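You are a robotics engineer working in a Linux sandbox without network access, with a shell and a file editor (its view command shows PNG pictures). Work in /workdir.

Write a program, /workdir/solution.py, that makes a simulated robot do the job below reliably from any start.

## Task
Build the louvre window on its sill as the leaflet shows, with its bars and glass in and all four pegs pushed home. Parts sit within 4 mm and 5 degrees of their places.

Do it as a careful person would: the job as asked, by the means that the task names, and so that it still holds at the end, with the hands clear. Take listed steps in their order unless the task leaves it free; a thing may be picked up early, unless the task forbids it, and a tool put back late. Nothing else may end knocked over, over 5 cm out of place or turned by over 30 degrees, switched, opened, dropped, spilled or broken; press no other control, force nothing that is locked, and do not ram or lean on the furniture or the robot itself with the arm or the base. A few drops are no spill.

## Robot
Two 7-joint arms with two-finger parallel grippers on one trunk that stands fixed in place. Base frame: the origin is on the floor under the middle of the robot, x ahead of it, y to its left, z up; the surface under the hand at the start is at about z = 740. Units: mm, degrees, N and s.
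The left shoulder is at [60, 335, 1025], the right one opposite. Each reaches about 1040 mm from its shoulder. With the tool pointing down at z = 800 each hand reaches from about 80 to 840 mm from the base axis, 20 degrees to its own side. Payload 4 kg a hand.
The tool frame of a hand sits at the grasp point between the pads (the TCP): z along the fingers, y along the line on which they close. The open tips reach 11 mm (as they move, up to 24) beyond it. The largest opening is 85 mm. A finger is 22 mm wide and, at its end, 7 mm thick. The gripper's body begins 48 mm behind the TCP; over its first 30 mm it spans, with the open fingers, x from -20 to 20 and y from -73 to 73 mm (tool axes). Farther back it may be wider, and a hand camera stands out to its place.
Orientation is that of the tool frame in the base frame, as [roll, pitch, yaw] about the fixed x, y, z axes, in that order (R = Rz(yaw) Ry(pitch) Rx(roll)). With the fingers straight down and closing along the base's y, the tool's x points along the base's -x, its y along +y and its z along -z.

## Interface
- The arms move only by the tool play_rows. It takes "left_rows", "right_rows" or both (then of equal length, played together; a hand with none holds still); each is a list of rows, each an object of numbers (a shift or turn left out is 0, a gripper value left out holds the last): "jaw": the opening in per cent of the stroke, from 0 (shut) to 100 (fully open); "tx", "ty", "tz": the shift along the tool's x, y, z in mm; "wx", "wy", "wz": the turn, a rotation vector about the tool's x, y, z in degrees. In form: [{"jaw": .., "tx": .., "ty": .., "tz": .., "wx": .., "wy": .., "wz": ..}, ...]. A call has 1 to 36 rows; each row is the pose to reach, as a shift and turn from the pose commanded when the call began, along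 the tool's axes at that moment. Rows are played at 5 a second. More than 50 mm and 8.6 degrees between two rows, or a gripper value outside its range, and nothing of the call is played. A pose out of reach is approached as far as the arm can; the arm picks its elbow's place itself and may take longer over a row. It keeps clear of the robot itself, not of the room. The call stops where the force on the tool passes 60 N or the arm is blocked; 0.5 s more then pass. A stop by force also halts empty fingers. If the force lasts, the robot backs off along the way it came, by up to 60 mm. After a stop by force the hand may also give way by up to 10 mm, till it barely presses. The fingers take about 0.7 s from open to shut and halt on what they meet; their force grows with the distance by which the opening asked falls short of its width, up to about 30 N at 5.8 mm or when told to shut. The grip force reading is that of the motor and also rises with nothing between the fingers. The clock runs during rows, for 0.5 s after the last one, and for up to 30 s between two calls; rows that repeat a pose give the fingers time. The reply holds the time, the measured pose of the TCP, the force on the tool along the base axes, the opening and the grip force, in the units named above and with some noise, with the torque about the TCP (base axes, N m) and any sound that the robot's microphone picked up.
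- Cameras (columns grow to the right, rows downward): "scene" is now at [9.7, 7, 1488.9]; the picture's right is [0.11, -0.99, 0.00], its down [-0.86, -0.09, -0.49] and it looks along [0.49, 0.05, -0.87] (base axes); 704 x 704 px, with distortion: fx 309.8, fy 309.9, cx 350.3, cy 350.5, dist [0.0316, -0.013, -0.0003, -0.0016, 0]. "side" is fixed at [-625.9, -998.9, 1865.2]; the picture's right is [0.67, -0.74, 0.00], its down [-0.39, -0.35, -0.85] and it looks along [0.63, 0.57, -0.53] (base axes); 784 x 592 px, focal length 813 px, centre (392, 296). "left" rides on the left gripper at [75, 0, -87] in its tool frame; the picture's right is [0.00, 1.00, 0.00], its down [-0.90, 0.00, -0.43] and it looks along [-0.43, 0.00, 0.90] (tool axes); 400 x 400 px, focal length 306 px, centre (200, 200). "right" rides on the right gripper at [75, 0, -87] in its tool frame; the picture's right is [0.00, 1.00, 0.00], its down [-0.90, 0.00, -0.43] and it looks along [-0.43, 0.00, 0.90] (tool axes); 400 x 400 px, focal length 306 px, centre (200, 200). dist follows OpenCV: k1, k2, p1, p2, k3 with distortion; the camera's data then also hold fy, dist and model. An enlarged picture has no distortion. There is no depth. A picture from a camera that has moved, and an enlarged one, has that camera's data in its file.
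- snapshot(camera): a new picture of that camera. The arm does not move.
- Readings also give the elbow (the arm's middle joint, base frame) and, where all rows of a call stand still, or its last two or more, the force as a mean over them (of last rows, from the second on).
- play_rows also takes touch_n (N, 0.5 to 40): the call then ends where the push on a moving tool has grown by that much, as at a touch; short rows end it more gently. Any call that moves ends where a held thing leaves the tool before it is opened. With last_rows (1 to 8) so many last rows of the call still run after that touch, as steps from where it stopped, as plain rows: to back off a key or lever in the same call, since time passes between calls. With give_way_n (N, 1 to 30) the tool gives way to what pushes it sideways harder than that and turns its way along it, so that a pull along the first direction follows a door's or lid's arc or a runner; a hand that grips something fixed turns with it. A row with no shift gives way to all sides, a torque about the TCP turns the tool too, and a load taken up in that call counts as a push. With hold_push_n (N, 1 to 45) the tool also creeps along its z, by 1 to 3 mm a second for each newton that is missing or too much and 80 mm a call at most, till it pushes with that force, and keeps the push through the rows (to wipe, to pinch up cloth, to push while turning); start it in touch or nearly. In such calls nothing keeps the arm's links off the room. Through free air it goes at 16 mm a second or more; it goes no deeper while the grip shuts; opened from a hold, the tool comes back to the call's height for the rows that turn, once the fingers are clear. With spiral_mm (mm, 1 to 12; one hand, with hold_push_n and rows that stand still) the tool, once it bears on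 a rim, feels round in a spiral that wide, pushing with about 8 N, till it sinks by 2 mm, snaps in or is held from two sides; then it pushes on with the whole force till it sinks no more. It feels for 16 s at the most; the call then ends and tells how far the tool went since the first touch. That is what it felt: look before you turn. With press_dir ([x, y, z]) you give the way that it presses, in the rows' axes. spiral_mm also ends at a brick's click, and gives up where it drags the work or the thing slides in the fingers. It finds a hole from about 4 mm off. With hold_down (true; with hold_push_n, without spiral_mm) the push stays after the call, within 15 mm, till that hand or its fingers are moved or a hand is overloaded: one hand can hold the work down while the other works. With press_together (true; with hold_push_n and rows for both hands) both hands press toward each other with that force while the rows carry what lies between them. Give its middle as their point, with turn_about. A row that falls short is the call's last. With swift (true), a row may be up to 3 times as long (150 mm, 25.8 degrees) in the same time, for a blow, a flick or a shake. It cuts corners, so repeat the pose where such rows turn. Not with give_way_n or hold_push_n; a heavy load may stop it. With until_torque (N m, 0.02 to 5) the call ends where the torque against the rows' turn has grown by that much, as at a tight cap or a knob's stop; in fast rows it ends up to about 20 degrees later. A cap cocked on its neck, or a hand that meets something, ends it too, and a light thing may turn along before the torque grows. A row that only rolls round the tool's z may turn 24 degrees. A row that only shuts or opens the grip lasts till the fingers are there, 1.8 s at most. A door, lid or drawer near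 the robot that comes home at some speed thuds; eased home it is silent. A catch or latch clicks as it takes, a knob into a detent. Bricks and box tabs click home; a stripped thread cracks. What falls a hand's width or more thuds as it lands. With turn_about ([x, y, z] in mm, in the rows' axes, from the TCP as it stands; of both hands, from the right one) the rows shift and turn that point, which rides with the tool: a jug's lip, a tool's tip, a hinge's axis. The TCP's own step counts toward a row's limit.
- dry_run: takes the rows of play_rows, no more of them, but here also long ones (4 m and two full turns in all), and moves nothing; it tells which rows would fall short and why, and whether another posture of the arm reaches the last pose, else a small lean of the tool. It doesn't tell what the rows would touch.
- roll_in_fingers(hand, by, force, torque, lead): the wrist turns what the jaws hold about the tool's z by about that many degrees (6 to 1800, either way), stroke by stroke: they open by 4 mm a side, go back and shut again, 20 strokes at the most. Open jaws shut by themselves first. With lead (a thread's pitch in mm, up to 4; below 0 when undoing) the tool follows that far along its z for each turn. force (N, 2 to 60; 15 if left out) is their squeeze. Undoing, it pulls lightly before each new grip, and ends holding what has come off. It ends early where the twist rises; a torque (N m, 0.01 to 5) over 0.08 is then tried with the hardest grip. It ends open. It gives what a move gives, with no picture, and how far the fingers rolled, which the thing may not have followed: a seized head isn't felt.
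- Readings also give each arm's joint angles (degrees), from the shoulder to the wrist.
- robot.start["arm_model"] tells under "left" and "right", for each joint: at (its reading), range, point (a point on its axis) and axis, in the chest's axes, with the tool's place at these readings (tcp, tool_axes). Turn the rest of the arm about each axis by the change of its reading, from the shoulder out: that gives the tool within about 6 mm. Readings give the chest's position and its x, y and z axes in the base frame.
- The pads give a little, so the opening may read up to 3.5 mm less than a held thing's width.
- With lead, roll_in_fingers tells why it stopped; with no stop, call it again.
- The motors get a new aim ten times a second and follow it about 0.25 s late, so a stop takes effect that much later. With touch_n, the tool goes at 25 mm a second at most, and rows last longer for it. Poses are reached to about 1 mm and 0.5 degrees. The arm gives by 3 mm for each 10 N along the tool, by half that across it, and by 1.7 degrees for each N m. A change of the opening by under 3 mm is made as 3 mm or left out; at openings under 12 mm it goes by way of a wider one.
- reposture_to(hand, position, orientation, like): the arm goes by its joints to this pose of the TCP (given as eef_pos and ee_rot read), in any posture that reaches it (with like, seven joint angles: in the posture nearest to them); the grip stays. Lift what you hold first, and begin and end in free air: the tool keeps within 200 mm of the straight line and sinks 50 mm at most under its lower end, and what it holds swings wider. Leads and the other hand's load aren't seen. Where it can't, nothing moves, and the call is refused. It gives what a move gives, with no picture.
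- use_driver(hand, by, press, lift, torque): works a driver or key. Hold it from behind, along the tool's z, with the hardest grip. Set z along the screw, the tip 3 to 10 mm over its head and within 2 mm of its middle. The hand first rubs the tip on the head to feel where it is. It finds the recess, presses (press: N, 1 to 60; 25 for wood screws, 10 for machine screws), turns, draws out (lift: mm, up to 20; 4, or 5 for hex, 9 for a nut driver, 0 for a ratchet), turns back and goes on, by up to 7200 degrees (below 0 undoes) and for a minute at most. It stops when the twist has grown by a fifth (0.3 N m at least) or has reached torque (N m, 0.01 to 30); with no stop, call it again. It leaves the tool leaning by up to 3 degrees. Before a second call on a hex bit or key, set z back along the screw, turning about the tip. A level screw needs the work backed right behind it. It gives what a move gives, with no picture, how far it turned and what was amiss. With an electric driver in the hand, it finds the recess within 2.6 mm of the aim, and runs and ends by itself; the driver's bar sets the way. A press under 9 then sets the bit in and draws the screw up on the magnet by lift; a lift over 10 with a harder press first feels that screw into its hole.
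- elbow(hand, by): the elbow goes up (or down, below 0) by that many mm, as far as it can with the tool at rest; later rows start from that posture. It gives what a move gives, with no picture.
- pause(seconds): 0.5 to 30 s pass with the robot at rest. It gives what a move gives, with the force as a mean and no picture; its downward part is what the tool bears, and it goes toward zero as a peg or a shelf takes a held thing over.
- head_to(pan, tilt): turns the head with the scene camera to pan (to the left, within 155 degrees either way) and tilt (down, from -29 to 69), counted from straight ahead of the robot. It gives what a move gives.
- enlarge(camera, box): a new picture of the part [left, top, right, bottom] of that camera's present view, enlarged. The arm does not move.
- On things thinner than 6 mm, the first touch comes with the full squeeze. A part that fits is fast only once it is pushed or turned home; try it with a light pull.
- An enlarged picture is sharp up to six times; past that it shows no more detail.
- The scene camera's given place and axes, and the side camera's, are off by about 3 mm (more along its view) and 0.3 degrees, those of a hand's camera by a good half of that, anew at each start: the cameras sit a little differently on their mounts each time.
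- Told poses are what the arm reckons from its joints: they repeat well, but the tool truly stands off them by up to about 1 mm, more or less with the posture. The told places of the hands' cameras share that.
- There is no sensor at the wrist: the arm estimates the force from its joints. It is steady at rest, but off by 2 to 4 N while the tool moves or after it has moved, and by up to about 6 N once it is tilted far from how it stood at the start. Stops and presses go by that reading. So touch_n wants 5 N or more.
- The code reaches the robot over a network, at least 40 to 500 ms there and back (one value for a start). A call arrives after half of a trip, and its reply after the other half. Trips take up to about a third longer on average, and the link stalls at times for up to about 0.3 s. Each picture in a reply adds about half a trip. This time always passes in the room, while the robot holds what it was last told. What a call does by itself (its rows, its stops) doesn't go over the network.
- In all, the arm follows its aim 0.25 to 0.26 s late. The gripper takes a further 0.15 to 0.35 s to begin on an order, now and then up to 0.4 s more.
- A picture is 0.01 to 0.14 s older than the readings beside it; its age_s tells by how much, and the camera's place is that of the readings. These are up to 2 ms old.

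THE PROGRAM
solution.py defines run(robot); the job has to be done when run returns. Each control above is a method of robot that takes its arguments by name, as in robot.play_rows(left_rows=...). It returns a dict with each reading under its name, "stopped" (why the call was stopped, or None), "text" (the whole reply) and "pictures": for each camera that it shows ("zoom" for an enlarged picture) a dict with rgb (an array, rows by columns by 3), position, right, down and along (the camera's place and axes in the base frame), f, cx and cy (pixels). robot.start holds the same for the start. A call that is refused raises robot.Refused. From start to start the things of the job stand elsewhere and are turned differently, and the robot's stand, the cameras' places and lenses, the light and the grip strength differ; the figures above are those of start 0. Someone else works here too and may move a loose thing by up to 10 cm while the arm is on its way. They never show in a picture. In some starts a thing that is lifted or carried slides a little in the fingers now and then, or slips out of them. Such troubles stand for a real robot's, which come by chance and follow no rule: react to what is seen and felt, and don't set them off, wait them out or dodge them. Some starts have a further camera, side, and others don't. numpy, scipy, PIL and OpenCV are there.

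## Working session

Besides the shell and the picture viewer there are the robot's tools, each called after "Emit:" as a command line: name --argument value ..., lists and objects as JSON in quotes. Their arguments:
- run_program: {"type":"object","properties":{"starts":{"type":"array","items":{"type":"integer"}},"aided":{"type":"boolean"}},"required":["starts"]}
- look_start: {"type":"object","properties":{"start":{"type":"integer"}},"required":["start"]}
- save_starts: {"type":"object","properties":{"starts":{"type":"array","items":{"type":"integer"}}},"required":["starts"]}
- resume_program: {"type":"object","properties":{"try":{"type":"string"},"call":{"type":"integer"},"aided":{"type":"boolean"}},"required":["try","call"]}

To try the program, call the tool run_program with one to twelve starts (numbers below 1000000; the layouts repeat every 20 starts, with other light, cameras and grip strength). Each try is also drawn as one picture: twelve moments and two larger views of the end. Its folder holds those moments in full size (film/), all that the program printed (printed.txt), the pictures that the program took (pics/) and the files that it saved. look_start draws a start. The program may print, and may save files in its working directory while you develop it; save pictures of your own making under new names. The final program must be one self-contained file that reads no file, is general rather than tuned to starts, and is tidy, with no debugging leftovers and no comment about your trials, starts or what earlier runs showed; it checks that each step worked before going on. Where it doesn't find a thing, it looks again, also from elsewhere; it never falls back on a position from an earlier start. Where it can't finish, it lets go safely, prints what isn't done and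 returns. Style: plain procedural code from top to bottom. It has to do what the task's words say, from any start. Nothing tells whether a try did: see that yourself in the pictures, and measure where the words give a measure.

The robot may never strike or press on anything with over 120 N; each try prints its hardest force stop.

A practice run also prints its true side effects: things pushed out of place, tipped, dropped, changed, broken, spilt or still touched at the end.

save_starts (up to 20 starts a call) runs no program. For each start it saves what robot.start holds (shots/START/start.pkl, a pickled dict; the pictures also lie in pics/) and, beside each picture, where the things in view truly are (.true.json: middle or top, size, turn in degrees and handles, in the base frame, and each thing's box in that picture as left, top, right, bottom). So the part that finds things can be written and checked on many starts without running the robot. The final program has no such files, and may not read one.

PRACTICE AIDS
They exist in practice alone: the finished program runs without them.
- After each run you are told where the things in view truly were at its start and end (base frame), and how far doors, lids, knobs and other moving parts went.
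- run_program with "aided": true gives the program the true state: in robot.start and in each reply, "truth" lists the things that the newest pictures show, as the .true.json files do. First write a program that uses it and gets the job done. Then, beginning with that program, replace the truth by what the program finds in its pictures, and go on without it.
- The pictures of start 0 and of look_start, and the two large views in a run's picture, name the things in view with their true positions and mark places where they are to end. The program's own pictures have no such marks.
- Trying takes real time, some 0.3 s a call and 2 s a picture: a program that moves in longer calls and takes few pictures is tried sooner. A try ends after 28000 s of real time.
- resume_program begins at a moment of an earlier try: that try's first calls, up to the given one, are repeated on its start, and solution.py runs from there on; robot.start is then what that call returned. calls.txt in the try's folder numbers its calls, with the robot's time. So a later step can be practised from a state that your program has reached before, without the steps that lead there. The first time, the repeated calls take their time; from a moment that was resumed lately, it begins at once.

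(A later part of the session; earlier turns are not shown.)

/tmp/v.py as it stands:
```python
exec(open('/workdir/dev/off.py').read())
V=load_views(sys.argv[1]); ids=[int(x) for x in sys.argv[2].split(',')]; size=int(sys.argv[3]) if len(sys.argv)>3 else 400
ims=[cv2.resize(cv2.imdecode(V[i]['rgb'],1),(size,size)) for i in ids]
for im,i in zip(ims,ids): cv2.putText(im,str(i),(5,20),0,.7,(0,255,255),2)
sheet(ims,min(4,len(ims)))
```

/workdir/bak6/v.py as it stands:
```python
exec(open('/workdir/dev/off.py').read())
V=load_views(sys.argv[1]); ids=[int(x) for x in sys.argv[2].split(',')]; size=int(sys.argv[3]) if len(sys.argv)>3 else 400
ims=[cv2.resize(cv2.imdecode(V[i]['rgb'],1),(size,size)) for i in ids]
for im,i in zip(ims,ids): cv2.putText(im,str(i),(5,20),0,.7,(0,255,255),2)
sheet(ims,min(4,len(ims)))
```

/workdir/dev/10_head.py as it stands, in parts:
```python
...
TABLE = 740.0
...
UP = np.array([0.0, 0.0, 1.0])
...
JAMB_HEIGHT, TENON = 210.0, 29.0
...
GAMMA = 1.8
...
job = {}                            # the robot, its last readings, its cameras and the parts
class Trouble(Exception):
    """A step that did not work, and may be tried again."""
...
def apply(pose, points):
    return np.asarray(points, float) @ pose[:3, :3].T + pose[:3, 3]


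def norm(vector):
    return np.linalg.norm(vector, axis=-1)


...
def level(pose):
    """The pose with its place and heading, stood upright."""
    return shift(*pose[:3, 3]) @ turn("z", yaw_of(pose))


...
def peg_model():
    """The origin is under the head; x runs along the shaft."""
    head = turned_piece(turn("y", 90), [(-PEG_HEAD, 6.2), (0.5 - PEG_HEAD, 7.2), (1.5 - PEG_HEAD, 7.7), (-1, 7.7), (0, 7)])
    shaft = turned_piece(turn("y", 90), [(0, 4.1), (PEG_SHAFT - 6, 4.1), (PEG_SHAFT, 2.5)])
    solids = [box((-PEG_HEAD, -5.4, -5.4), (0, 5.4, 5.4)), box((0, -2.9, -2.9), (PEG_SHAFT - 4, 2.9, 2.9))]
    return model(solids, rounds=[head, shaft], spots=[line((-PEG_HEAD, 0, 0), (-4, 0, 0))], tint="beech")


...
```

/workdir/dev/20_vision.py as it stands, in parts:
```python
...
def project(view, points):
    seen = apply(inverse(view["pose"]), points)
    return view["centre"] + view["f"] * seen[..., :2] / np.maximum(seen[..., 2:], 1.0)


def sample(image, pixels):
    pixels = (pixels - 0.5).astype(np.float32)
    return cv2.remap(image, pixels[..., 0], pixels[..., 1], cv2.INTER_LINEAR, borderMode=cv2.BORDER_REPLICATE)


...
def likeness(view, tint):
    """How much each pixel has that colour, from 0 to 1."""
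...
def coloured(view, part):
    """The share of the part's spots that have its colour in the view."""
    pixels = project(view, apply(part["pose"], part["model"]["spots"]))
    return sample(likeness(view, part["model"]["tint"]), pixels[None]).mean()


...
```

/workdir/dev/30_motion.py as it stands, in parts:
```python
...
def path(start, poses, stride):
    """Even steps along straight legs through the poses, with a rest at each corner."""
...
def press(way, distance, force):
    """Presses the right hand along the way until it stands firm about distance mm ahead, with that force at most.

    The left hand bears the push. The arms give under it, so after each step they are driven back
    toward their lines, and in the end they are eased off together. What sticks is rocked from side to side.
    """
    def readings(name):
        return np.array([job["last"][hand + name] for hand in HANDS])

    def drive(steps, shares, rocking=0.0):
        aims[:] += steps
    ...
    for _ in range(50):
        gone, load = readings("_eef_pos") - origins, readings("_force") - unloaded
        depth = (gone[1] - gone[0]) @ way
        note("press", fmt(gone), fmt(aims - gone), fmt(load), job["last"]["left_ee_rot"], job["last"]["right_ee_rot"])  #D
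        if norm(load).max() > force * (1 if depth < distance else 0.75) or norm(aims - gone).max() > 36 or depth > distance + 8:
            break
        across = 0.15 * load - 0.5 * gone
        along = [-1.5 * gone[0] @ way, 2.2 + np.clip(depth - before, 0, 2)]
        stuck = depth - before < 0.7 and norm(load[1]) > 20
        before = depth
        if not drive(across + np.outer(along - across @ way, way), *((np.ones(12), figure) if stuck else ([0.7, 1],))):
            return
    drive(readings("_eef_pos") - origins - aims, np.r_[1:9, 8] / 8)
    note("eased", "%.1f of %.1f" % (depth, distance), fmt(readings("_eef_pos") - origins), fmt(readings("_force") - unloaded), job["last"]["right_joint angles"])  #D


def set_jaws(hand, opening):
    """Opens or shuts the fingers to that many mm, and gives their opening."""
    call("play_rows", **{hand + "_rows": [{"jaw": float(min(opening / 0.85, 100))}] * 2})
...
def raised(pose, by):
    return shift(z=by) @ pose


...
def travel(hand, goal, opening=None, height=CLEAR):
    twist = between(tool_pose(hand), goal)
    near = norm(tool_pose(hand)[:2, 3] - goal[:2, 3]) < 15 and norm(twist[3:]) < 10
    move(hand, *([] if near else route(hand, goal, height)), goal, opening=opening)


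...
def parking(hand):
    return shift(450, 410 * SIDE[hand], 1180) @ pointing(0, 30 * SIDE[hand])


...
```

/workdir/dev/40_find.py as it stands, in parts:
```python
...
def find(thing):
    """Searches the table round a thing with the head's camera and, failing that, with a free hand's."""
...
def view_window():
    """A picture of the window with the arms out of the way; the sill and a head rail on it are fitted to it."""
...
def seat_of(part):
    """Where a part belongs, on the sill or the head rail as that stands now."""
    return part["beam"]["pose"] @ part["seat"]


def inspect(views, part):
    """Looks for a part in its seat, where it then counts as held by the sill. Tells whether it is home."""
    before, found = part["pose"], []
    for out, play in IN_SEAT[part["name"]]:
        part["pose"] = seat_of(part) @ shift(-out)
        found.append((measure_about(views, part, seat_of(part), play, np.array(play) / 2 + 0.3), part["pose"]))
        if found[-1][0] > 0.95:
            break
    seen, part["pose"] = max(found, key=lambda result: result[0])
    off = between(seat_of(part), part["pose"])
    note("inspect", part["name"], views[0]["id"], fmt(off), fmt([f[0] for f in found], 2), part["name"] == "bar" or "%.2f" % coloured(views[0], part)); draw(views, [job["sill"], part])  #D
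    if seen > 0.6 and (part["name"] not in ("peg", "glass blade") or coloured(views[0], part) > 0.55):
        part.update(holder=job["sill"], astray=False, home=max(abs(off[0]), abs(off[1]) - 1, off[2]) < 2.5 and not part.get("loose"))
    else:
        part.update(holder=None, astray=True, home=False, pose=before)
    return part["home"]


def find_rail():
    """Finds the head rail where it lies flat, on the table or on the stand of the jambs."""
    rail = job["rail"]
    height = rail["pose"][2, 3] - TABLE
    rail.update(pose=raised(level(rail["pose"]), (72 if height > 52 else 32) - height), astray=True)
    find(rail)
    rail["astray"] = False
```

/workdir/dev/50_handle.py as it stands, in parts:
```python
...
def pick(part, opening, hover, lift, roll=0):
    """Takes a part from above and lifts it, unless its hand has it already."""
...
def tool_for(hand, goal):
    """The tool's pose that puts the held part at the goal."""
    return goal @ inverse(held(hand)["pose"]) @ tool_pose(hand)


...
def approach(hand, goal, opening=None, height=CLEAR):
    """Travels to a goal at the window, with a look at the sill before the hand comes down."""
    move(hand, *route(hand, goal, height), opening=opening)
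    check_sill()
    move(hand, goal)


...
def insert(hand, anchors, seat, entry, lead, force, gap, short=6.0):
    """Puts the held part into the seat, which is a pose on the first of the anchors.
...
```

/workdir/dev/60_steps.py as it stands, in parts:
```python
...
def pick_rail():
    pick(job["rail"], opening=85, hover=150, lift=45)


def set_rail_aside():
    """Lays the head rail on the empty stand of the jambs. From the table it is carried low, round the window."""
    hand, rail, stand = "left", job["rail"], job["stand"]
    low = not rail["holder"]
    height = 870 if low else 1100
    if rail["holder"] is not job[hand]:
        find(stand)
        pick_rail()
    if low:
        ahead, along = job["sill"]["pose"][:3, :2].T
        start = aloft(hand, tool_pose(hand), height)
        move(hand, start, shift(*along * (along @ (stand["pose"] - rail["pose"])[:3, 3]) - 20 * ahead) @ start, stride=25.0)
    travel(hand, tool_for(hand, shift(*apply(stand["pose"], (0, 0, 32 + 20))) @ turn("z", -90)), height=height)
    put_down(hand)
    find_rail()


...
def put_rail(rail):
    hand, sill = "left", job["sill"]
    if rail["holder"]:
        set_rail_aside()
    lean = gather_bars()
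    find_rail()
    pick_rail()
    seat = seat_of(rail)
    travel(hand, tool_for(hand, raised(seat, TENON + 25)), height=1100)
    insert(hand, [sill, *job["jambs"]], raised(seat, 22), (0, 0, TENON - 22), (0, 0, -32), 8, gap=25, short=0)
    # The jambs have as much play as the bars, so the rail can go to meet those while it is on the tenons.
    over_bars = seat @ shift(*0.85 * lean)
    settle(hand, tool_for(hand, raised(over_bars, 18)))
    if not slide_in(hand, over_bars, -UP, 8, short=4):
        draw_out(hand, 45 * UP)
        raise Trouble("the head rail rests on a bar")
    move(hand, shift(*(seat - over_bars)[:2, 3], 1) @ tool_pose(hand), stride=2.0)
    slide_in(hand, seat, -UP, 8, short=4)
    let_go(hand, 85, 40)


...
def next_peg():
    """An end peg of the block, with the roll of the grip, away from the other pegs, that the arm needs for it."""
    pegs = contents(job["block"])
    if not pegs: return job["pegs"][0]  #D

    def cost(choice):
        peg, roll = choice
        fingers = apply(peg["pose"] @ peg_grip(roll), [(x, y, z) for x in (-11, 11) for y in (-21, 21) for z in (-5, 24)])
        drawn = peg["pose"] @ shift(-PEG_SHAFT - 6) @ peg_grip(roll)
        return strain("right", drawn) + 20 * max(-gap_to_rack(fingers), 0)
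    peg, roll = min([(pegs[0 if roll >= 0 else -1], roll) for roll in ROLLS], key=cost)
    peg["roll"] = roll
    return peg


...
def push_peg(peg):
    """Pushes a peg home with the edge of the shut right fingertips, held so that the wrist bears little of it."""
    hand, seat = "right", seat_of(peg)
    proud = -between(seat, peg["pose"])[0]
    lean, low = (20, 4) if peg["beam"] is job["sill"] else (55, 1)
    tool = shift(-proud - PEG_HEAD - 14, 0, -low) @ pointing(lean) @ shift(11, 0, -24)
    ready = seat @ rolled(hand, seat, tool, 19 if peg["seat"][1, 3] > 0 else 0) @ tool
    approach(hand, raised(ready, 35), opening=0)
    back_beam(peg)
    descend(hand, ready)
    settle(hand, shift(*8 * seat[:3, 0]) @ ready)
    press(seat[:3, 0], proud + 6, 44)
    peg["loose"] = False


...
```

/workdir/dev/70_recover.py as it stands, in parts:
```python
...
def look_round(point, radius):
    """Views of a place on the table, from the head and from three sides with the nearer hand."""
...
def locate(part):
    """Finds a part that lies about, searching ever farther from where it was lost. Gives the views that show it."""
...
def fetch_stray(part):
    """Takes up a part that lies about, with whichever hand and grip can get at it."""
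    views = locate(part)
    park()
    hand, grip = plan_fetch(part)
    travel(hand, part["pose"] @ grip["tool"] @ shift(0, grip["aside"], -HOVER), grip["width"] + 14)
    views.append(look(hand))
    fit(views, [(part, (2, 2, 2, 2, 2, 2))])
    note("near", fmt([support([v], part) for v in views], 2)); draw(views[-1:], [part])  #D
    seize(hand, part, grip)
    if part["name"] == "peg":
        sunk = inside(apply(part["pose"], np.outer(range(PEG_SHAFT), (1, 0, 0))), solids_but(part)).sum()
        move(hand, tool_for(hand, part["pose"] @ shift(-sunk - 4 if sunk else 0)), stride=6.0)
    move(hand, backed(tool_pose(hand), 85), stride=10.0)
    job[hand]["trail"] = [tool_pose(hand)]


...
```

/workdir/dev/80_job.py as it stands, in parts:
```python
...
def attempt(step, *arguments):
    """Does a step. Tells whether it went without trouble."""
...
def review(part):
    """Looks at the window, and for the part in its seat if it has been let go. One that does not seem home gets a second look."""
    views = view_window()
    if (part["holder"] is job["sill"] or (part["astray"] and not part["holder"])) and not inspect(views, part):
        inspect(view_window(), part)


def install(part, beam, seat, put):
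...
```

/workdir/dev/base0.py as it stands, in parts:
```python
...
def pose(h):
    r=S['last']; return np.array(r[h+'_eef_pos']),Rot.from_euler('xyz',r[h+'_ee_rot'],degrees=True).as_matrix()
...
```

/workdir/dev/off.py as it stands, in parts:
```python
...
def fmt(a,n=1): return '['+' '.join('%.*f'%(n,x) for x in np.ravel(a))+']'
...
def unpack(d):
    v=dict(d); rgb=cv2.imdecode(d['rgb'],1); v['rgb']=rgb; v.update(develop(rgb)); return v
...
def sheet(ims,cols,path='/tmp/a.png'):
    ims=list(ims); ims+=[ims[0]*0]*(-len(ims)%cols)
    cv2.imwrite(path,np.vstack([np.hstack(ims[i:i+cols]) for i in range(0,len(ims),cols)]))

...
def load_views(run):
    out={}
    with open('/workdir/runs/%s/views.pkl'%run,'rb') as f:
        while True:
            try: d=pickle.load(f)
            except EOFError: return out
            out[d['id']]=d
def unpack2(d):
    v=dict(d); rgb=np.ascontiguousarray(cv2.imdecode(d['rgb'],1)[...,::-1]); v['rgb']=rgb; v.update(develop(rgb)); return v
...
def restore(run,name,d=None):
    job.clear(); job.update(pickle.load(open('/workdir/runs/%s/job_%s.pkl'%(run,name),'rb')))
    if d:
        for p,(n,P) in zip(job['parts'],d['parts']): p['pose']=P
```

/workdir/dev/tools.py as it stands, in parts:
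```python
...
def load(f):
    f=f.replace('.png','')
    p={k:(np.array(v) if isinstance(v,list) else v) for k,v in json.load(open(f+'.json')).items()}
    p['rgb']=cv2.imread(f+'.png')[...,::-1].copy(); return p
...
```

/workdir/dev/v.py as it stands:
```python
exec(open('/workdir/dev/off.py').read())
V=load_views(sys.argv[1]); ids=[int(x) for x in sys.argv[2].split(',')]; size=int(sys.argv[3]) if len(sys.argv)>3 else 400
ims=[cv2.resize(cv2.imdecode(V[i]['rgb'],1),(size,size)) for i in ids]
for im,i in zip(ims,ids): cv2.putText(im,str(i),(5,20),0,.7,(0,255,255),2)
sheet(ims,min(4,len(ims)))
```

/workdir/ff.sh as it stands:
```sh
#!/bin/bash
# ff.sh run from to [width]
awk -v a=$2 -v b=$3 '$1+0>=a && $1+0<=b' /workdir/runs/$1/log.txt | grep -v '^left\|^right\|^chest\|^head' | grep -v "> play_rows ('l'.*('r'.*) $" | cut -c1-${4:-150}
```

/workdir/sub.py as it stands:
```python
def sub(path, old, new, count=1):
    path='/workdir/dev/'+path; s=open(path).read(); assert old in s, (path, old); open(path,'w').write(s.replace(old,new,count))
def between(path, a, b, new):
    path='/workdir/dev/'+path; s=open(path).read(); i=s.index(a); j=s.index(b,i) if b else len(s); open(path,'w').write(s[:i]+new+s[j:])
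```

```bash
cd /workdir && python - <<'EOF'
import sys; sys.path.insert(0,'/workdir')
from sub import *
sub('30_motion.py','''    """Presses the right hand along the way until it stands firm about distance mm ahead, with that force at most.
''','''    """Presses the right hand along the way, with that force at most. Tells whether it stood firm about distance mm ahead.
''')
sub('30_motion.py','''        stuck = depth - before < 0.7 and norm(load[1]) > 20
''','''        stuck = depth < min(before + 0.7, distance - 1.5) and norm(load[1]) > 20
''')
sub('30_motion.py','''([0.7, 1],))):
            return
''','''([0.7, 1],))):
            return False
''')
sub('30_motion.py','''job["last"]["right_joint angles"])  #D


def set_jaws''','''job["last"]["right_joint angles"])  #D
    return -3 < depth - distance < 7


def set_jaws''')
sub('60_steps.py','''    press(seat[:3, 0], proud + 6, 44)
    peg["loose"] = False
''','''    peg["loose"] = not press(seat[:3, 0], proud + 6, 44)
''')
sub('40_find.py','''    if seen > 0.6 and (part["name"] not in ("peg", "glass blade") or coloured(views[0], part) > 0.55):''',
'''    faint = part["name"] in ("peg", "glass blade")
    if seen > (0.8 if part["name"] == "peg" else 0.6) and (not faint or coloured(views[0], part) > 0.55):''')
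between('40_find.py','def find_rail():',None,'''def find_rail():
    """Finds the head rail where it lies flat, on the table or on the stand of the jambs."""
    rail = job["rail"]
    pose, rail["astray"] = level(rail["pose"]), True
    for top in sorted((TABLE + 32, TABLE + 72), key=lambda z: abs(z - pose[2, 3])):
        rail["pose"] = raised(pose, top - pose[2, 3])
        if attempt(find, rail):
            rail["astray"] = False
            return
    raise Trouble("the head rail does not lie flat where it was left")
''')
sub('60_steps.py','''    if rail["holder"] is not job[hand]:
        find(stand)
        pick_rail()
''','''    if rail["holder"] is job[hand]:
        travel(hand, parking(hand))
    find(stand)
    pick_rail()
''')
sub('60_steps.py','pick(job["rail"], opening=85, hover=150, lift=45)','pick(job["rail"], opening=74, hover=150, lift=45)')
sub('60_steps.py','''    travel(hand, tool_for(hand, raised(seat, TENON + 25)), height=1100)''','''    approach(hand, tool_for(hand, raised(seat, TENON + 25)), height=1100)''')
sub('80_job.py','''    if (part["holder"] is job["sill"] or (part["astray"] and not part["holder"])) and not inspect(views, part):
        inspect(view_window(), part)
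''','''    if (part["holder"] is job["sill"] or (part["astray"] and not part["holder"])) and not inspect(views, part):
        missed = part["astray"] and part["name"] == "peg"
        inspect(look_round(seat_of(part)[:3, 3], 70) if missed else view_window(), part)
''')
sub('70_recover.py','''    views = locate(part)
''','''    for holder in (job["rack"], job["block"], job["stand"]):
        attempt(find, holder)
    views = locate(part)
''')
sub('60_steps.py','''    if not pegs: return job["pegs"][0]  #D
''','''    if not pegs: return job["pegs"][0]  #D
    find(job["rack"])
    find(job["block"])
''')
EOF
./ff.sh 068_start86 0 200 190 | grep -v "^[a-z]" | head -60
```

```text
3 spot sill [3] [587.8 41.4 780.0][-0.00 0.00 -2.90] [-7.3 1.7 -0.0 -0.0 0.0 -0.1] 0.35
4 spot sill [4] [565.4 43.6 780.0][0.00 0.00 8.30] [-29.8 2.8 0.0 -0.0 -0.0 11.1] 0.87
5 spot sill [5] [565.6 43.6 780.0][0.00 0.00 8.35] [0.1 -0.0 0.0 -0.0 0.0 0.0] 0.95
6 spot sill [6] [565.5 43.6 780.0][0.00 0.00 8.33] [-0.0 0.0 0.0 -0.0 0.0 -0.0] 0.93
6 inspect peg 6 [-0.9 -0.0 -0.1 -0.0 -0.0 -0.0] [0.63 0.47 0.51 0.47 0.50 0.50 0.49] 0.87
7 spot sill [7] [565.5 43.6 780.0][0.00 0.00 8.34] [0.0 -0.0 0.0 -0.0 0.0 0.0] 0.95
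7 inspect peg 7 [-1.2 -0.1 -0.1 0.0 -0.0 0.0] [0.65 0.46 0.47 0.42 0.52 0.50 0.55] 0.82
7 ==== SAVE peg2_0 call 7
8 spot head rail [8] [371.1 35.0 772.0][0.00 -0.00 -1.44] [-0.2 -0.1 -0.0 0.0 -0.0 0.0] 0.99
9 spot head rail [9] [371.2 35.1 772.0][0.00 -0.00 -1.45] [0.2 0.1 -0.0 0.0 -0.0 -0.0] 1.00
10 spot jamb stand [10] [519.8 324.4 780.0][-0.00 0.00 -3.31] [0.4 0.4 -0.0 -0.0 0.0 -0.0] 0.85
11 spot jamb stand [11] [519.8 324.3 780.0][-0.00 0.00 -3.27] [0.0 -0.0 -0.0 -0.0 0.0 0.0] 0.99
13 spot head rail [13] [370.4 35.3 772.0][-0.00 -0.00 -1.52] [-0.9 0.2 -0.0 -0.0 0.0 -0.1] 0.94
15 grip head rail [-0.2 -0.2 0.6] [16.9, 42.0, -27.6, 117.1, 26.2, 19.0, 30.0]
17    > play_rows ('l', '[371.0 35.4 811.1]', '[-0.8 -1.0 1.1]', 11.2) stopped in row 4 (left hand): the held thing left the tool
18 TROUBLE the head rail slipped out of the fingers
18 time_s: 741.4
18 ==== SAVE trouble18 call 18
23 spot sill [23] [565.5 43.6 780.0][0.00 0.00 8.33] [0.0 0.0 0.0 -0.0 0.0 -0.0] 0.95
23 inspect peg 23 [-33.8 -7.6 0.2 -0.0 0.0 10.0] [0.44 0.47 0.62 0.50 0.44 0.35 0.57] 0.63
24 spot sill [24] [565.5 43.6 780.0][0.00 0.00 8.33] [-0.0 0.0 0.0 -0.0 0.0 0.0] 0.95
24 inspect peg 24 [-33.8 -7.6 0.2 -0.0 0.0 10.2] [0.53 0.53 0.56 0.53 0.54 0.46 0.52] 0.65
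24 ==== SAVE peg2_1 call 24
31 hunt [25, 27, 29, 31] [370.7 35.7 757.3][1.70 0.16 -91.24] 0.41
39 hunt [33, 35, 37, 39] [370.9 35.8 756.9][176.68 -0.32 88.80] 0.44
39 hunt [33, 35, 37, 39] [371.1 35.6 756.3][2.58 0.31 -91.31] 0.43
39 recognise [370.9 35.3 756.6][-0.44 -0.03 88.72] [0.74 0.74 0.90 0.90 0.74 0.74 0.90 0.90] [1.00 0.86 0.84 0.64]
40 plan left 6 True 0 58 [370.8 35.3 766.6][-179.55 -11.97 -91.37] 1
43 near [1.00 0.85 0.84 0.64 0.69]
47 seize [0.1 0.1 0.3 -0.2 0.1 0.0]
47 grip head rail [-0.2 -0.7 1.6] [18.1, 41.5, -26.0, 117.4, 24.2, 18.1, 31.7]
50 spot sill [50] [565.5 43.5 780.0][0.00 0.00 8.34] [-0.1 -0.0 0.0 -0.0 0.0 0.0] 0.91
50 inspect peg 50 [0.1 0.2 -0.0 0.0 -0.0 -0.2] [0.69 0.53 0.50 0.44 0.48 0.49 0.45] 0.95
51 spot sill [51] [565.4 43.6 780.0][0.00 0.00 8.34] [-0.0 0.0 0.0 -0.0 0.0 0.0] 0.96
51 inspect peg 51 [-34.0 -7.6 0.2 -0.0 0.0 10.0] [0.58 0.51 0.60 0.49 0.45 0.48 0.55] 0.56
51 ==== SAVE peg2_2 call 51
53    > play_rows ('l', '[518.7 324.7 806.7]', '[-0.3 -0.5 -1.4]', 58.0) stopped in row 9 (left hand): TOUCH
58 spot head rail [58] [519.6 324.2 812.0][-0.00 -0.00 -89.92] [0.5 0.9 -0.0 -0.0 -0.0 -0.1] 0.99
59 spot head rail [59] [519.7 324.4 812.0][-0.00 0.00 -89.90] [-0.2 0.1 -0.0 -0.0 0.0 0.0] 1.00
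60 spot head rail [60] [519.7 324.3 812.0][-0.00 0.00 -89.91] [0.1 -0.0 -0.0 -0.0 0.0 -0.0] 0.98
61 spot head rail [61] [519.7 324.4 812.0][-0.00 0.00 -89.91] [-0.1 0.0 -0.0 -0.0 0.0 0.0] 1.00
63 check 63 0.83 323 0.96
66 check 66 0.83 264 0.96
69 backed [11.9 -0.7 -2.6] [2.5 -0.3 -0.2] [18.1, 66.4, -27.0, 51.0, 11.4, 54.3, 48.6] [427.1, 216.0, 1195.9]
71 press [0.0 0.0 0.0 0.0 0.0 0.0] [0.0 0.0 0.0 0.0 0.0 0.0] [0.0 0.0 0.0 0.0 0.0 0.0] [179.7, -18.7, -81.6] [-179.6, 19.9, -171.5]
72 press [0.0 0.0 0.0 2.1 0.4 0.1] [0.0 0.0 0.0 0.1 -0.1 -0.1] [0.0 0.1 0.1 0.2 -0.7 0.2] [179.7, -18.7, -81.6] [-179.6, 19.9, -171.5]
73 press [0.0 0.0 0.0 6.6 1.1 0.0] [-0.0 0.0 0.0 -0.2 -0.3 -0.0] [0.0 0.0 0.1 1.5 -3.1 -0.2] [179.7, -18.7, -81.6] [-179.6, 20.0, -171.5]
74 press [0.0 0.0 0.0 10.8 0.6 0.0] [-0.0 0.0 0.0 -0.2 0.2 -0.1] [0.1 0.1 0.1 2.4 -1.9 1.1] [179.7, -18.7, -81.6] [-179.6, 19.9, -171.5]
75 press [0.0 0.0 0.0 14.9 1.0 -0.1] [-0.0 0.0 0.0 -0.2 0.6 0.2] [0.0 0.1 0.2 1.5 -2.6 0.4] [179.7, -18.7, -81.6] [-179.6, 20.0, -171.5]
76 press [0.0 0.0 0.0 18.8 2.8 0.0] [-0.0 0.0 0.1 0.1 -0.4 0.2] [0.0 0.0 0.1 -0.8 -3.3 -0.5] [179.7, -18.7, -81.6] [-179.6, 20.0, -171.5]
77 press [0.0 0.0 0.0 22.9 2.0 0.1] [-0.0 0.0 0.1 0.2 0.5 0.0] [0.0 0.2 0.1 -0.4 -3.2 0.0] [179.7, -18.7, -81.6] [-179.6, 19.9, -171.5]
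78 press [0.0 0.0 0.0 27.2 2.9 0.0] [-0.0 0.1 0.1 0.0 0.4 0.1] [0.0 0.1 0.1 1.9 -2.0 0.1] [179.7, -18.7, -81.6] [-179.6, 20.0, -171.5]
79 press [0.0 0.0 0.0 31.4 3.4 0.2] [-0.0 0.1 0.1 -0.1 0.7 -0.1] [0.1 0.0 0.2 2.2 -2.9 -0.8] [179.7, -18.7, -81.6] [-179.6, 20.0, -171.5]
80 press [0.0 0.0 0.0 35.8 4.6 0.2] [-0.0 0.1 0.2 -0.3 0.2 -0.3] [0.0 0.0 0.1 0.8 -2.1 0.2] [179.7, -18.7, -81.6] [-179.6, 20.0, -171.5]
81 press [0.0 0.0 0.0 38.3 5.4 0.7] [-0.0 0.1 0.2 1.3 0.0 -0.9] [0.2 0.0 -0.1 -2.4 -2.2 3.5] [179.7, -18.7, -81.6] [-179.6, 19.9, -171.5]
82 press [0.0 0.0 0.0 41.3 7.3 1.3] [-0.0 0.1 0.2 2.5 -1.4 -1.3] [0.3 0.0 -0.1 -3.3 -1.1 4.9] [179.7, -18.7, -81.6] [-179.7, 19.9, -171.3]
83 press [0.0 0.0 0.0 43.0 7.1 1.8] [-0.0 0.1 0.1 5.1 -1.3 -1.7] [0.5 0.0 -0.2 -8.7 -0.8 6.0] [179.8, -18.7, -81.6] [-179.7, 19.7, -171.3]
84 press [0.5 0.3 0.2 45.2 8.3 2.3] [-0.5 -0.2 -0.1 6.7 -2.3 -2.2] [0.8 0.2 -0.1 -11.8 -0.7 7.7] [179.8, -18.7, -81.5] [-179.8, 19.6, -171.3]
85 press [1.7 1.3 0.3 48.4 9.0 2.8] [-2.5 -1.5 -0.3 7.6 -3.1 -2.7] [2.7 0.7 -0.4 -14.6 -1.2 6.9] [179.9, -18.7, -81.5] [-179.8, 19.5, -171.2]
86 press [2.2 1.7 0.5 50.2 9.5 2.6] [-5.7 -2.7 -0.7 10.0 -3.8 -2.9] [7.4 1.2 -0.8 -19.0 -1.9 11.2] [-179.7, -18.8, -81.4] [-179.8, 19.4, -171.0]
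```

```bash
cd /workdir && ./ff.sh 068_start86 87 200 190 | grep -v "^[a-z]" | grep -v " press " | head -40; python dev/v.py 068_start86 6,50,109,111,113,115 500 2>&1 | tail -1
```

```text
87 eased 48.6 of 40.0 [2.5 1.5 0.9 49.4 10.2 2.9] [0.9 0.0 0.2 -3.3 -1.1 1.7] [15.7, 41.0, -23.7, 115.3, 74.6, 24.1, 87.7]
92 spot sill [92] [566.5 43.8 780.0][0.00 0.00 9.01] [1.1 0.0 0.0 -0.0 0.0 0.7] 0.96
92 inspect peg 92 [-35.2 -0.5 0.0 -0.0 -0.0 0.5] [0.50 0.44 0.53 0.53 0.42 0.46 0.48] 0.00
93 spot sill [93] [566.5 43.7 780.0][0.00 0.00 8.99] [0.0 -0.0 0.0 -0.0 0.0 -0.0] 0.96
93 inspect peg 93 [-3.7 0.7 0.2 -0.0 0.0 -1.1] [0.55 0.44 0.41 0.52 0.47 0.55 0.58] 0.63
93 ==== SAVE peg2_3 call 93
100 hunt [94, 96, 98, 100] [566.0 1.9 801.9][163.70 -85.42 -164.22] 0.47
108 hunt [102, 104, 106, 108] [578.7 14.3 784.9][152.80 89.47 -50.58] 0.32
108 hunt [102, 104, 106, 108] [557.3 -0.4 817.7][44.76 -88.45 131.04] 0.35
108 recognise [561.2 0.4 814.1][82.06 -87.70 93.40] [0.22 0.29 0.41 0.31] [0.70 0.77 0.00 0.84]
116 hunt [110, 112, 114, 116] [557.2 0.2 821.9][46.66 87.71 -137.05] 0.34
116 hunt [110, 112, 114, 116] [556.9 -0.3 818.2][143.34 -87.79 122.46] 0.36
116 recognise [559.9 0.7 816.1][162.36 -87.28 14.02] [0.29 0.49 0.43 0.36] [0.63 0.80 0.00 0.75]
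124 hunt [118, 120, 122, 124] [566.0 1.9 814.4][135.25 88.40 -33.03] 0.51
132 hunt [126, 128, 130, 132] [557.1 0.1 821.9][164.55 -89.14 109.18] 0.34
132 hunt [126, 128, 130, 132] [557.0 -0.3 813.7][111.29 -85.89 154.56] 0.34
132 recognise [561.1 0.3 820.4][-159.19 -86.46 73.10] [0.37 0.30 0.31 0.33] [0.51 0.74 0.00 0.75]
140 hunt [134, 136, 138, 140] [557.1 0.3 823.3][-31.08 -86.84 22.70] 0.36
140 hunt [134, 136, 138, 140] [557.2 0.0 822.8][-147.39 -88.69 61.46] 0.34
140 recognise [559.8 0.7 817.4][-53.40 -87.33 44.99] [0.46 0.39 0.45 0.36] [0.68 0.74 0.00 0.65]
148 hunt [142, 144, 146, 148] [542.0 87.4 822.9][-12.69 85.92 -170.94] 0.58
156 hunt [150, 152, 154, 156] [547.4 90.0 844.8][-66.96 85.39 139.68] 0.40
156 hunt [150, 152, 154, 156] [545.6 89.5 822.2][-125.48 84.21 -75.18] 0.49
156 recognise [547.8 87.8 814.6][-38.09 -86.67 88.68] [0.26 0.36 0.38 0.41] [0.69 0.75 0.70 0.76]
164 hunt [158, 160, 162, 164] [546.6 89.9 822.1][-18.31 -83.49 -43.75] 0.40
164 hunt [158, 160, 162, 164] [546.4 89.7 819.3][-106.73 -85.38 -30.12] 0.45
164 recognise [548.5 88.1 820.1][-32.61 -87.21 -29.50] [0.48 0.37 0.47 0.38] [0.60 0.89 0.63 0.75]
172 hunt [166, 168, 170, 172] [648.1 -108.0 817.1][116.58 -73.61 -106.44] 0.28
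180 hunt [174, 176, 178, 180] [641.2 -102.8 817.1][169.57 -76.79 -168.39] 0.24
180 hunt [174, 176, 178, 180] [627.9 -148.7 811.6][161.80 -72.69 98.29] 0.40
180 recognise [626.0 -147.2 812.1][167.81 -73.45 91.90] [0.40 0.33 0.76 0.58] [0.33 0.57 0.84 0.86]
188 hunt [182, 184, 186, 188] [624.6 -160.6 770.8][47.36 -69.86 147.19] 0.33
188 hunt [182, 184, 186, 188] [626.5 -162.4 768.5][-119.74 65.60 -29.05] 0.54
188 recognise [629.8 -160.6 760.1][135.30 68.68 -29.99] [0.42 0.45 0.43 0.44] [0.66 0.53 0.79 0.81]
188 GAVE UP cannot find the peg
188 time_s: 1256.6
188 ==== SAVE trouble188 call 188
KeyError: 109
```

```bash
cd /workdir && python dev/v.py 068_start86 6,92,94,96,98,100,182,184 480 2>&1 | tail -1
```

```text
(no output)
```

View /tmp/a.png

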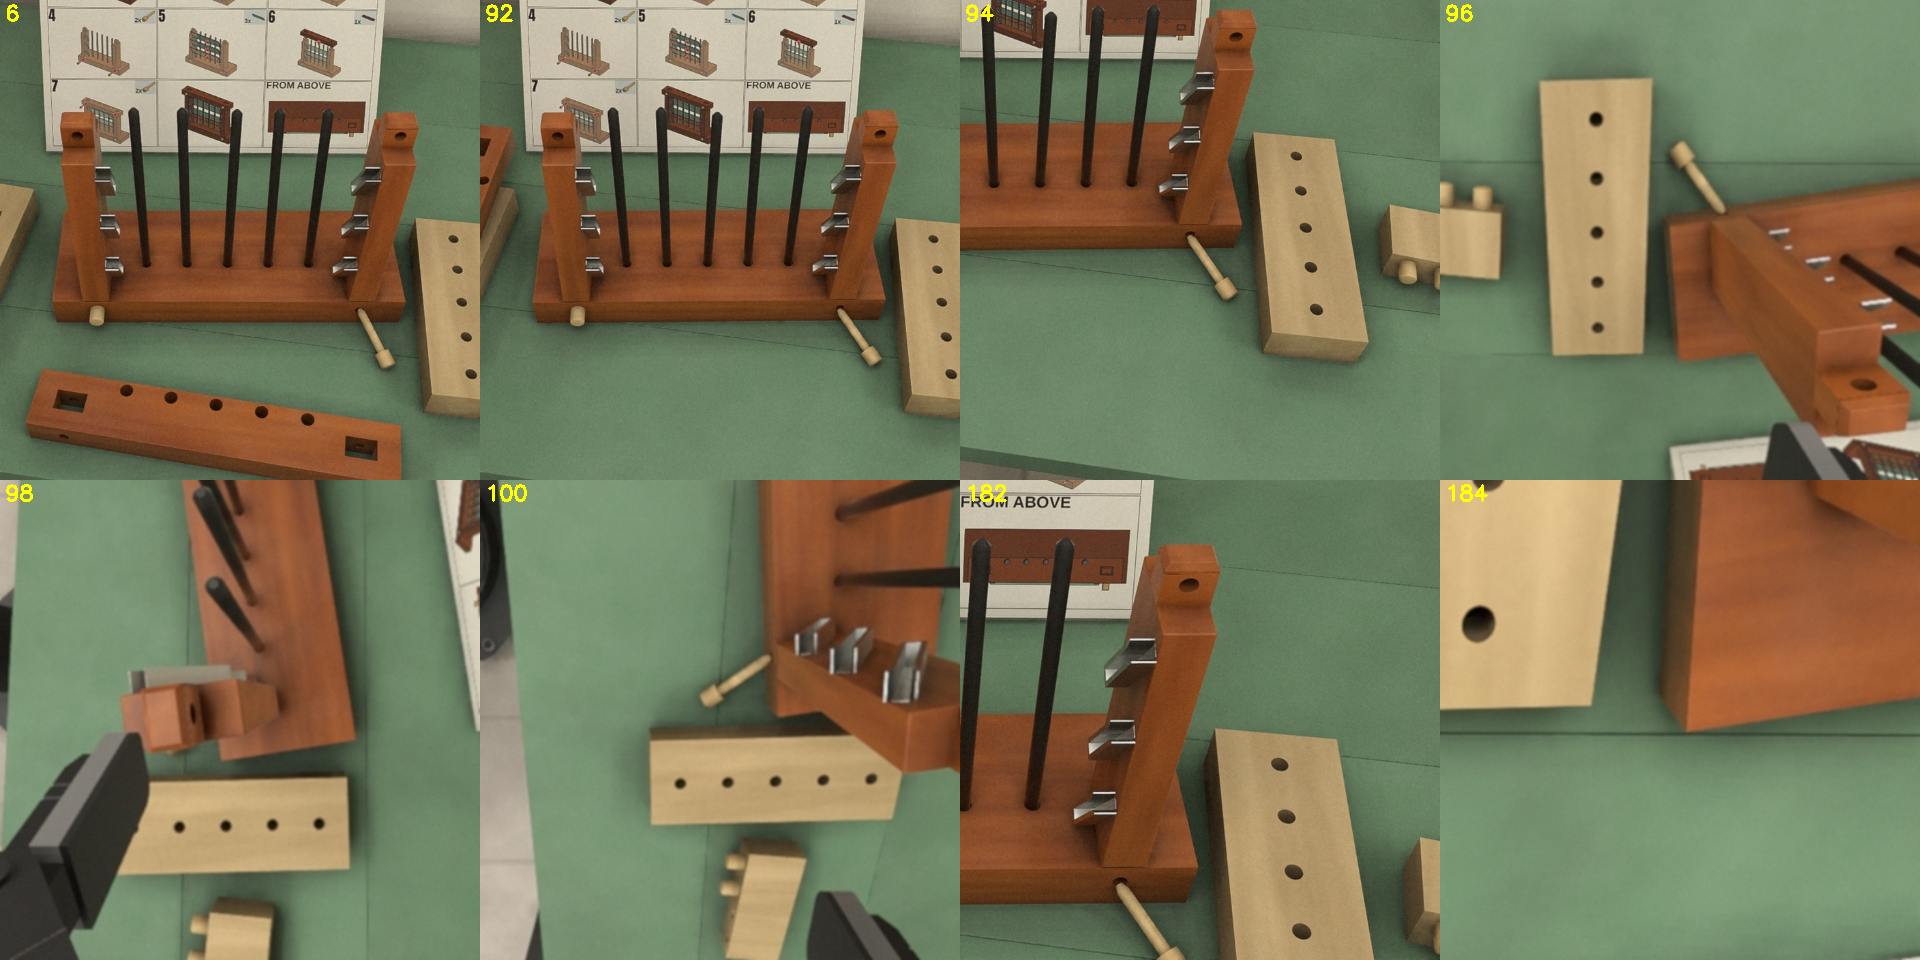

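```bash
cd /workdir && sed -n 58,74p dev/off.py; cat dev/t30.py; cat > dev/t31.py <<'EOF'
exec(open('/workdir/dev/off.py').read())
V=load_views(sys.argv[1]); ids=[int(x) for x in sys.argv[2].split(',')]
ims=[]
for i in ids:
    v=use(V[i]) if 'use' in globals() else unpack(V[i])
    print(v['camera'],job[v['camera']]['table'])
    ims+= [cv2.resize(v['rgb'][...,::-1],(400,400)), cv2.resize(np.dstack([likeness(v,'beech')*255]*3).astype(np.uint8),(400,400))]
sheet(ims,4)
EOF
```

```text
    part['model']=make(p); return p

def load_views(run):
    out={}
    with open('/workdir/runs/%s/views.pkl'%run,'rb') as f:
        while True:
            try: d=pickle.load(f)
            except EOFError: return out
            out[d['id']]=d
def unpack2(d):
    v=dict(d); rgb=np.ascontiguousarray(cv2.imdecode(d['rgb'],1)[...,::-1]); v['rgb']=rgb; v.update(develop(rgb)); return v
def note(*a): print(*a)
def draw(*a): pass
def restore(run,name,d=None):
    job.clear(); job.update(pickle.load(open('/workdir/runs/%s/job_%s.pkl'%(run,name),'rb')))
    if d:
        for p,(n,P) in zip(job['parts'],d['parts']): p['pose']=P
exec(open('/workdir/dev/off.py').read())
run=sys.argv[1]; V=load_views(run); restore(run,'bar1_0'); thing=job[sys.argv[2]]; p0=thing['pose']
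for p in job['parts']: p['holder']=None
for i in map(int,sys.argv[3].split(',')):
    d=V[i]
    for p,(n,P) in zip(job['parts'],d['parts']): p['pose']=P
    v=unpack2(d); s=measure([v],thing,(120,120,0,0,0,30),ON_TABLE); print(i,d['camera'],pp(thing['pose']),'%.2f'%s)
```

```bash
cd /workdir && cat > dev/t31.py <<'EOF'
exec(open('/workdir/dev/off.py').read())
run=sys.argv[1]; V=load_views(run); ids=[int(x) for x in sys.argv[3].split(',')]; restore(run,sys.argv[2],V[ids[0]])
ims=[]
for i in ids:
    v=unpack2(V[i]); t=job[v['camera']]['table']
    for th in ('rack','sill'):
        px=project(v,apply(job[th]['pose'],job[th]['model']['spots']))[None]
        print(v['camera'],th,np.median(sample(v['tints'],px)[0],0)-t, np.log(np.median(sample(v['light'],px)[0],0)/np.median(v['light'][...,1]))/GAMMA)
    ims+= [cv2.resize(v['rgb'][...,::-1],(400,400)), cv2.resize(np.dstack([likeness(v,'beech')*255]*3).astype(np.uint8),(400,400))]
sheet(ims,4)
EOF
python dev/t31.py 068_start86 peg2_3 94,96,98,100
```

```text
scene rack [ 0.34 -0.07] [ 0.34  0.19 -0.13]
scene sill [ 0.71 -0.22] [ 0.05 -0.47 -0.92]
right rack [ 0.34 -0.07] [ 0.37  0.22 -0.1 ]
right sill [ 0.68 -0.21] [ 0.02 -0.42 -0.89]
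right rack [ 0.34 -0.06] [ 0.37  0.23 -0.09]
right sill [ 0.66 -0.09] [ 0.1  -0.35 -0.74]
right rack [ 0.34 -0.07] [ 0.3   0.15 -0.17]
right sill [ 0.65 -0.17] [-0.05 -0.52 -1.  ]
```

View /tmp/a.png

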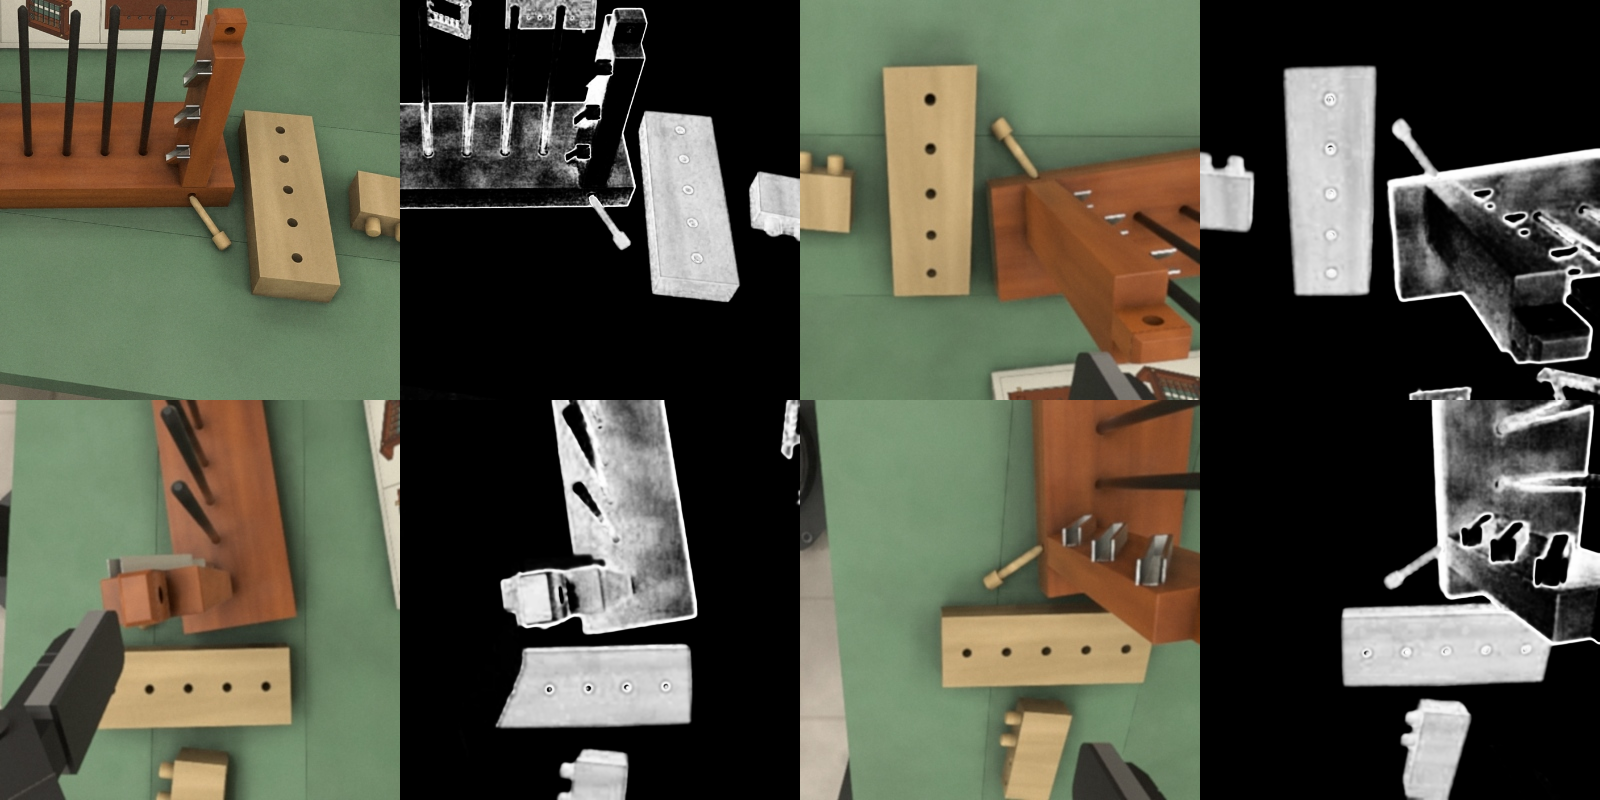

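```bash
cd /workdir && cat > dev/t32.py <<'EOF'
exec(open('/workdir/dev/off.py').read())
import os,re
for run in sorted(os.listdir('/workdir/runs')):
    if run[:3] not in('040','043','045','050') or not os.path.exists('/workdir/runs/%s/job_glass_blade1_0.pkl'%run): continue
    V=load_views(run); restore(run,'bar1_0'); out=[]
    for cam in ('scene','right','left'):
        for th in ('rack' if cam!='left' else 'stand','sill'):
            r=[]
            for i,d in V.items():
                if i<34 and d['camera']==cam:
                    v=dict(d); v['pose']=v['told']@job[cam]['mount']
                    px=project(v,apply(job[th]['pose'],job[th]['model']['spots'])); px=px[((px>0)&(px<400)).all(1)]
                    if len(px)>8: v=unpack2(d); r.append(np.median(sample(v['tints'],px[None])[0],0)-job[cam]['table'])
            out.append(fmt(np.median(r,0),2) if r else '[----------]')
    pg=[]
    for l in open('/workdir/runs/%s/log.txt'%run):
        m=re.match(r'(\d+) inspect peg (\d+) \[(.*?)\]',l)
        if m and abs(float(m[3].split()[0]))<2:
            i=int(m[2]); nxt=[k for k in V if k>i]
            if not nxt: continue
            v=unpack2(V[i])
            for (n,P),(n0,P0) in zip(V[nxt[0]]['parts'],V[i]['parts']):
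                if n=='peg' and norm((P-P0)[:3,3])>5:
                    px=project(v,apply(P,peg_model()['spots']))[None]
                    pg.append(fmt(np.r_[np.median(sample(v['tints'],px)[0],0)-job['scene']['table'],np.log(np.median(sample(v['light'],px)[0],0)[1]/np.median(v['light'][...,1]))/GAMMA],2))
    print(run[4:],*out,*pg[:3])
EOF
python dev/t32.py
```

```text
start61 [0.34 -0.07] [0.70 -0.22] [0.34 -0.07] [0.69 -0.22] [0.37 -0.09] [0.69 -0.22] [0.35 -0.10 0.27] [0.34 -0.08 0.31]
start77 [0.34 -0.07] [0.70 -0.23] [0.34 -0.08] [0.69 -0.21] [0.36 -0.09] [0.69 -0.22] [0.33 -0.08 0.36] [0.36 -0.11 0.28]
start66 [0.34 -0.08] [0.70 -0.23] [0.34 -0.08] [0.68 -0.21] [0.36 -0.09] [0.69 -0.22] [0.33 -0.09 0.33] [0.36 -0.11 0.19]
start22 [0.34 -0.08] [0.71 -0.24] [0.34 -0.08] [0.70 -0.22] [0.37 -0.09] [0.69 -0.21] [0.33 -0.09 0.28] [0.35 -0.11 0.19] [0.35 -0.10 0.38]
start55 [0.33 -0.08] [0.71 -0.24] [0.34 -0.07] [0.69 -0.21] [0.36 -0.09] [0.69 -0.22] [0.34 -0.08 0.32] [0.36 -0.11 0.26]
start71 [0.34 -0.07] [0.70 -0.23] [0.34 -0.08] [0.69 -0.21] [0.37 -0.09] [0.69 -0.22] [0.34 -0.08 0.36] [0.36 -0.11 0.29]
start80 [0.34 -0.07] [0.70 -0.23] [0.34 -0.07] [0.69 -0.21] [0.37 -0.09] [0.69 -0.22] [0.33 -0.07 0.28] [0.36 -0.11 0.18]
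start81 [0.34 -0.07] [0.70 -0.22] [0.34 -0.07] [0.69 -0.22] [0.36 -0.09] [0.68 -0.22] [0.35 -0.10 0.25] [0.33 -0.09 0.32]
start86 [0.34 -0.07] [0.70 -0.23] [0.34 -0.08] [0.69 -0.21] [0.36 -0.09] [0.69 -0.22] [0.34 -0.07 0.33] [0.35 -0.10 0.04] [0.34 -0.09 0.38]
start92 [0.34 -0.08] [0.71 -0.23] [0.34 -0.08] [0.69 -0.21] [0.37 -0.09] [0.69 -0.22] [0.34 -0.07 0.30] [0.35 -0.10 0.25] [0.34 -0.08 0.42]
start93 [0.34 -0.08] [0.71 -0.23] [0.34 -0.08] [0.69 -0.22] [0.37 -0.09] [0.69 -0.22] [0.33 -0.09 0.26] [0.35 -0.12 0.20] [0.34 -0.11 0.38]
start96 [0.34 -0.08] [0.71 -0.22] [0.34 -0.08] [0.69 -0.22] [0.37 -0.09] [0.68 -0.21] [0.33 -0.09 0.30] [0.36 -0.11 0.20] [0.34 -0.09 0.42]
```

```bash
cd /workdir && cat > dev/t33.py <<'EOF'
exec(open('/workdir/dev/off.py').read())
for run in ('050_start92','050_start93','045_start22'):
    V=load_views(run); restore(run,'bar1_0')
    for i,d in V.items():
        if i>40: break
        v=unpack2(d); v['pose']=v['told']@job[v['camera']]['mount']; o=[]
        for n,P in (('iron',np.vstack([apply(b['pose'],np.outer(range(60,240,10),UP)) for b in job['bars']])),('glass',np.vstack([apply(b['pose'],b['model']['spots']) for b in job['blades']]))):
            px=project(v,P); px=px[((px>0)&(px<v['size'])).all(1)]
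            if len(px)>30: o+=[n,fmt(np.median(sample(v['tints'],px[None])[0],0)-job[v['camera']]['table'],2)]
        if o and i>28: print(run,i,d['camera'],*o)
EOF
python dev/t33.py; cat dev/t21.py | head -40
```

```text
050_start92 31 scene iron [0.29 0.01]
050_start92 32 scene glass [0.00 0.13]
050_start92 33 scene glass [-0.00 0.12]
050_start92 34 scene glass [-0.00 0.13]
050_start92 36 right iron [0.22 0.06]
050_start93 31 scene iron [0.27 0.02]
050_start93 32 scene glass [-0.00 0.12]
050_start93 33 scene glass [-0.00 0.12]
050_start93 34 scene glass [-0.01 0.12]
050_start93 36 right iron [0.26 0.07]
045_start22 31 scene iron [0.26 0.02]
045_start22 32 scene glass [0.02 0.13]
045_start22 33 scene glass [0.03 0.12]
045_start22 34 scene glass [0.02 0.13]
045_start22 36 right iron [0.27 0.07]
exec(open('/workdir/dev/off.py').read()); exec(open('/workdir/dev/cases.py').read())
import ik,os
LOG=[]
def note(*a): LOG.append(' '.join(map(str,a)))
TP={}
def tool_pose(h): return TP[h]
def can_follow(h,p): return True
def chain(part):
    for h in HANDS: TP[h]=parking(h)
    job['last']={h+'_joint angles':PARKED for h in HANDS}
    t0=time.time(); part['holder']=None; part['tried']=[]; job['random']=np.random.default_rng(0)
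    try:
        hand,grip=plan_fetch(part); print(LOG[-1],'along %.0f'%(inverse(CORES[part['name']][0])@grip['tool'])[0,3],'%.0fs'%(time.time()-t0))
        for _ in range(3):
            if grip['turn'] is not None: break
            part['holder']=job[hand]; TP[hand]=part['pose']@grip['tool']; job[hand]['width']=grip['width']; giver=hand; part['tried']=[]
            hand=HANDS[hand=='left']; t0=time.time(); grip,part['pose']=plan_passing(giver,hand); print('     ',LOG[-1],'%.0fs'%(time.time()-t0))
    except (Lost,Trouble) as e: print(e,'%.0fs'%(time.time()-t0))
    sys.stdout.flush()
if 'start' in sys.argv[1]:
    for a in sys.argv[1:]:   # run:save:call
        run,name,i=a.split(':'); restore(run,name,load_views(run)[int(i)]); print(a,end=': '); chain([p for p in job['parts'] if p['astray']][0])
    sys.exit()
for r in map(int,sys.argv[1].split(',')):
    for c in cases('039_start%d'%r):
        t=c['truth']
        if t['centre'][2]<700 or (len(sys.argv)>2 and c['name'] not in sys.argv[2]) or (r,c['n']) in((42,2),(42,4),(42,10),(44,1),(44,2),(44,4),(42,8),(44,8),(54,8)): continue
        restore(c['run'],'drop%d'%c['n']); job["rail"]["model"]=RAIL; part=job['parts'][c['part']]; part['holder']=None; job['random']=np.random.default_rng(0)
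        f='/tmp/pose_%d_%d.npy'%(r,c['n'])
        if os.path.exists(f): part['pose']=np.load(f)
        else:
            views=[unpack2(c['V'][i]) for i in c['views']]; half=CORES[part['name']][1]
            recognise(views,part,[hunt(s,part,np.array(t['centre']),half[0]/2+10) for s in([unexplained(v,part) for v in views],views)]); np.save(f,part['pose'])
        print(r,c['n'],c['name'],t['centre'],t['tilt'],end=': '); chain(part)
```

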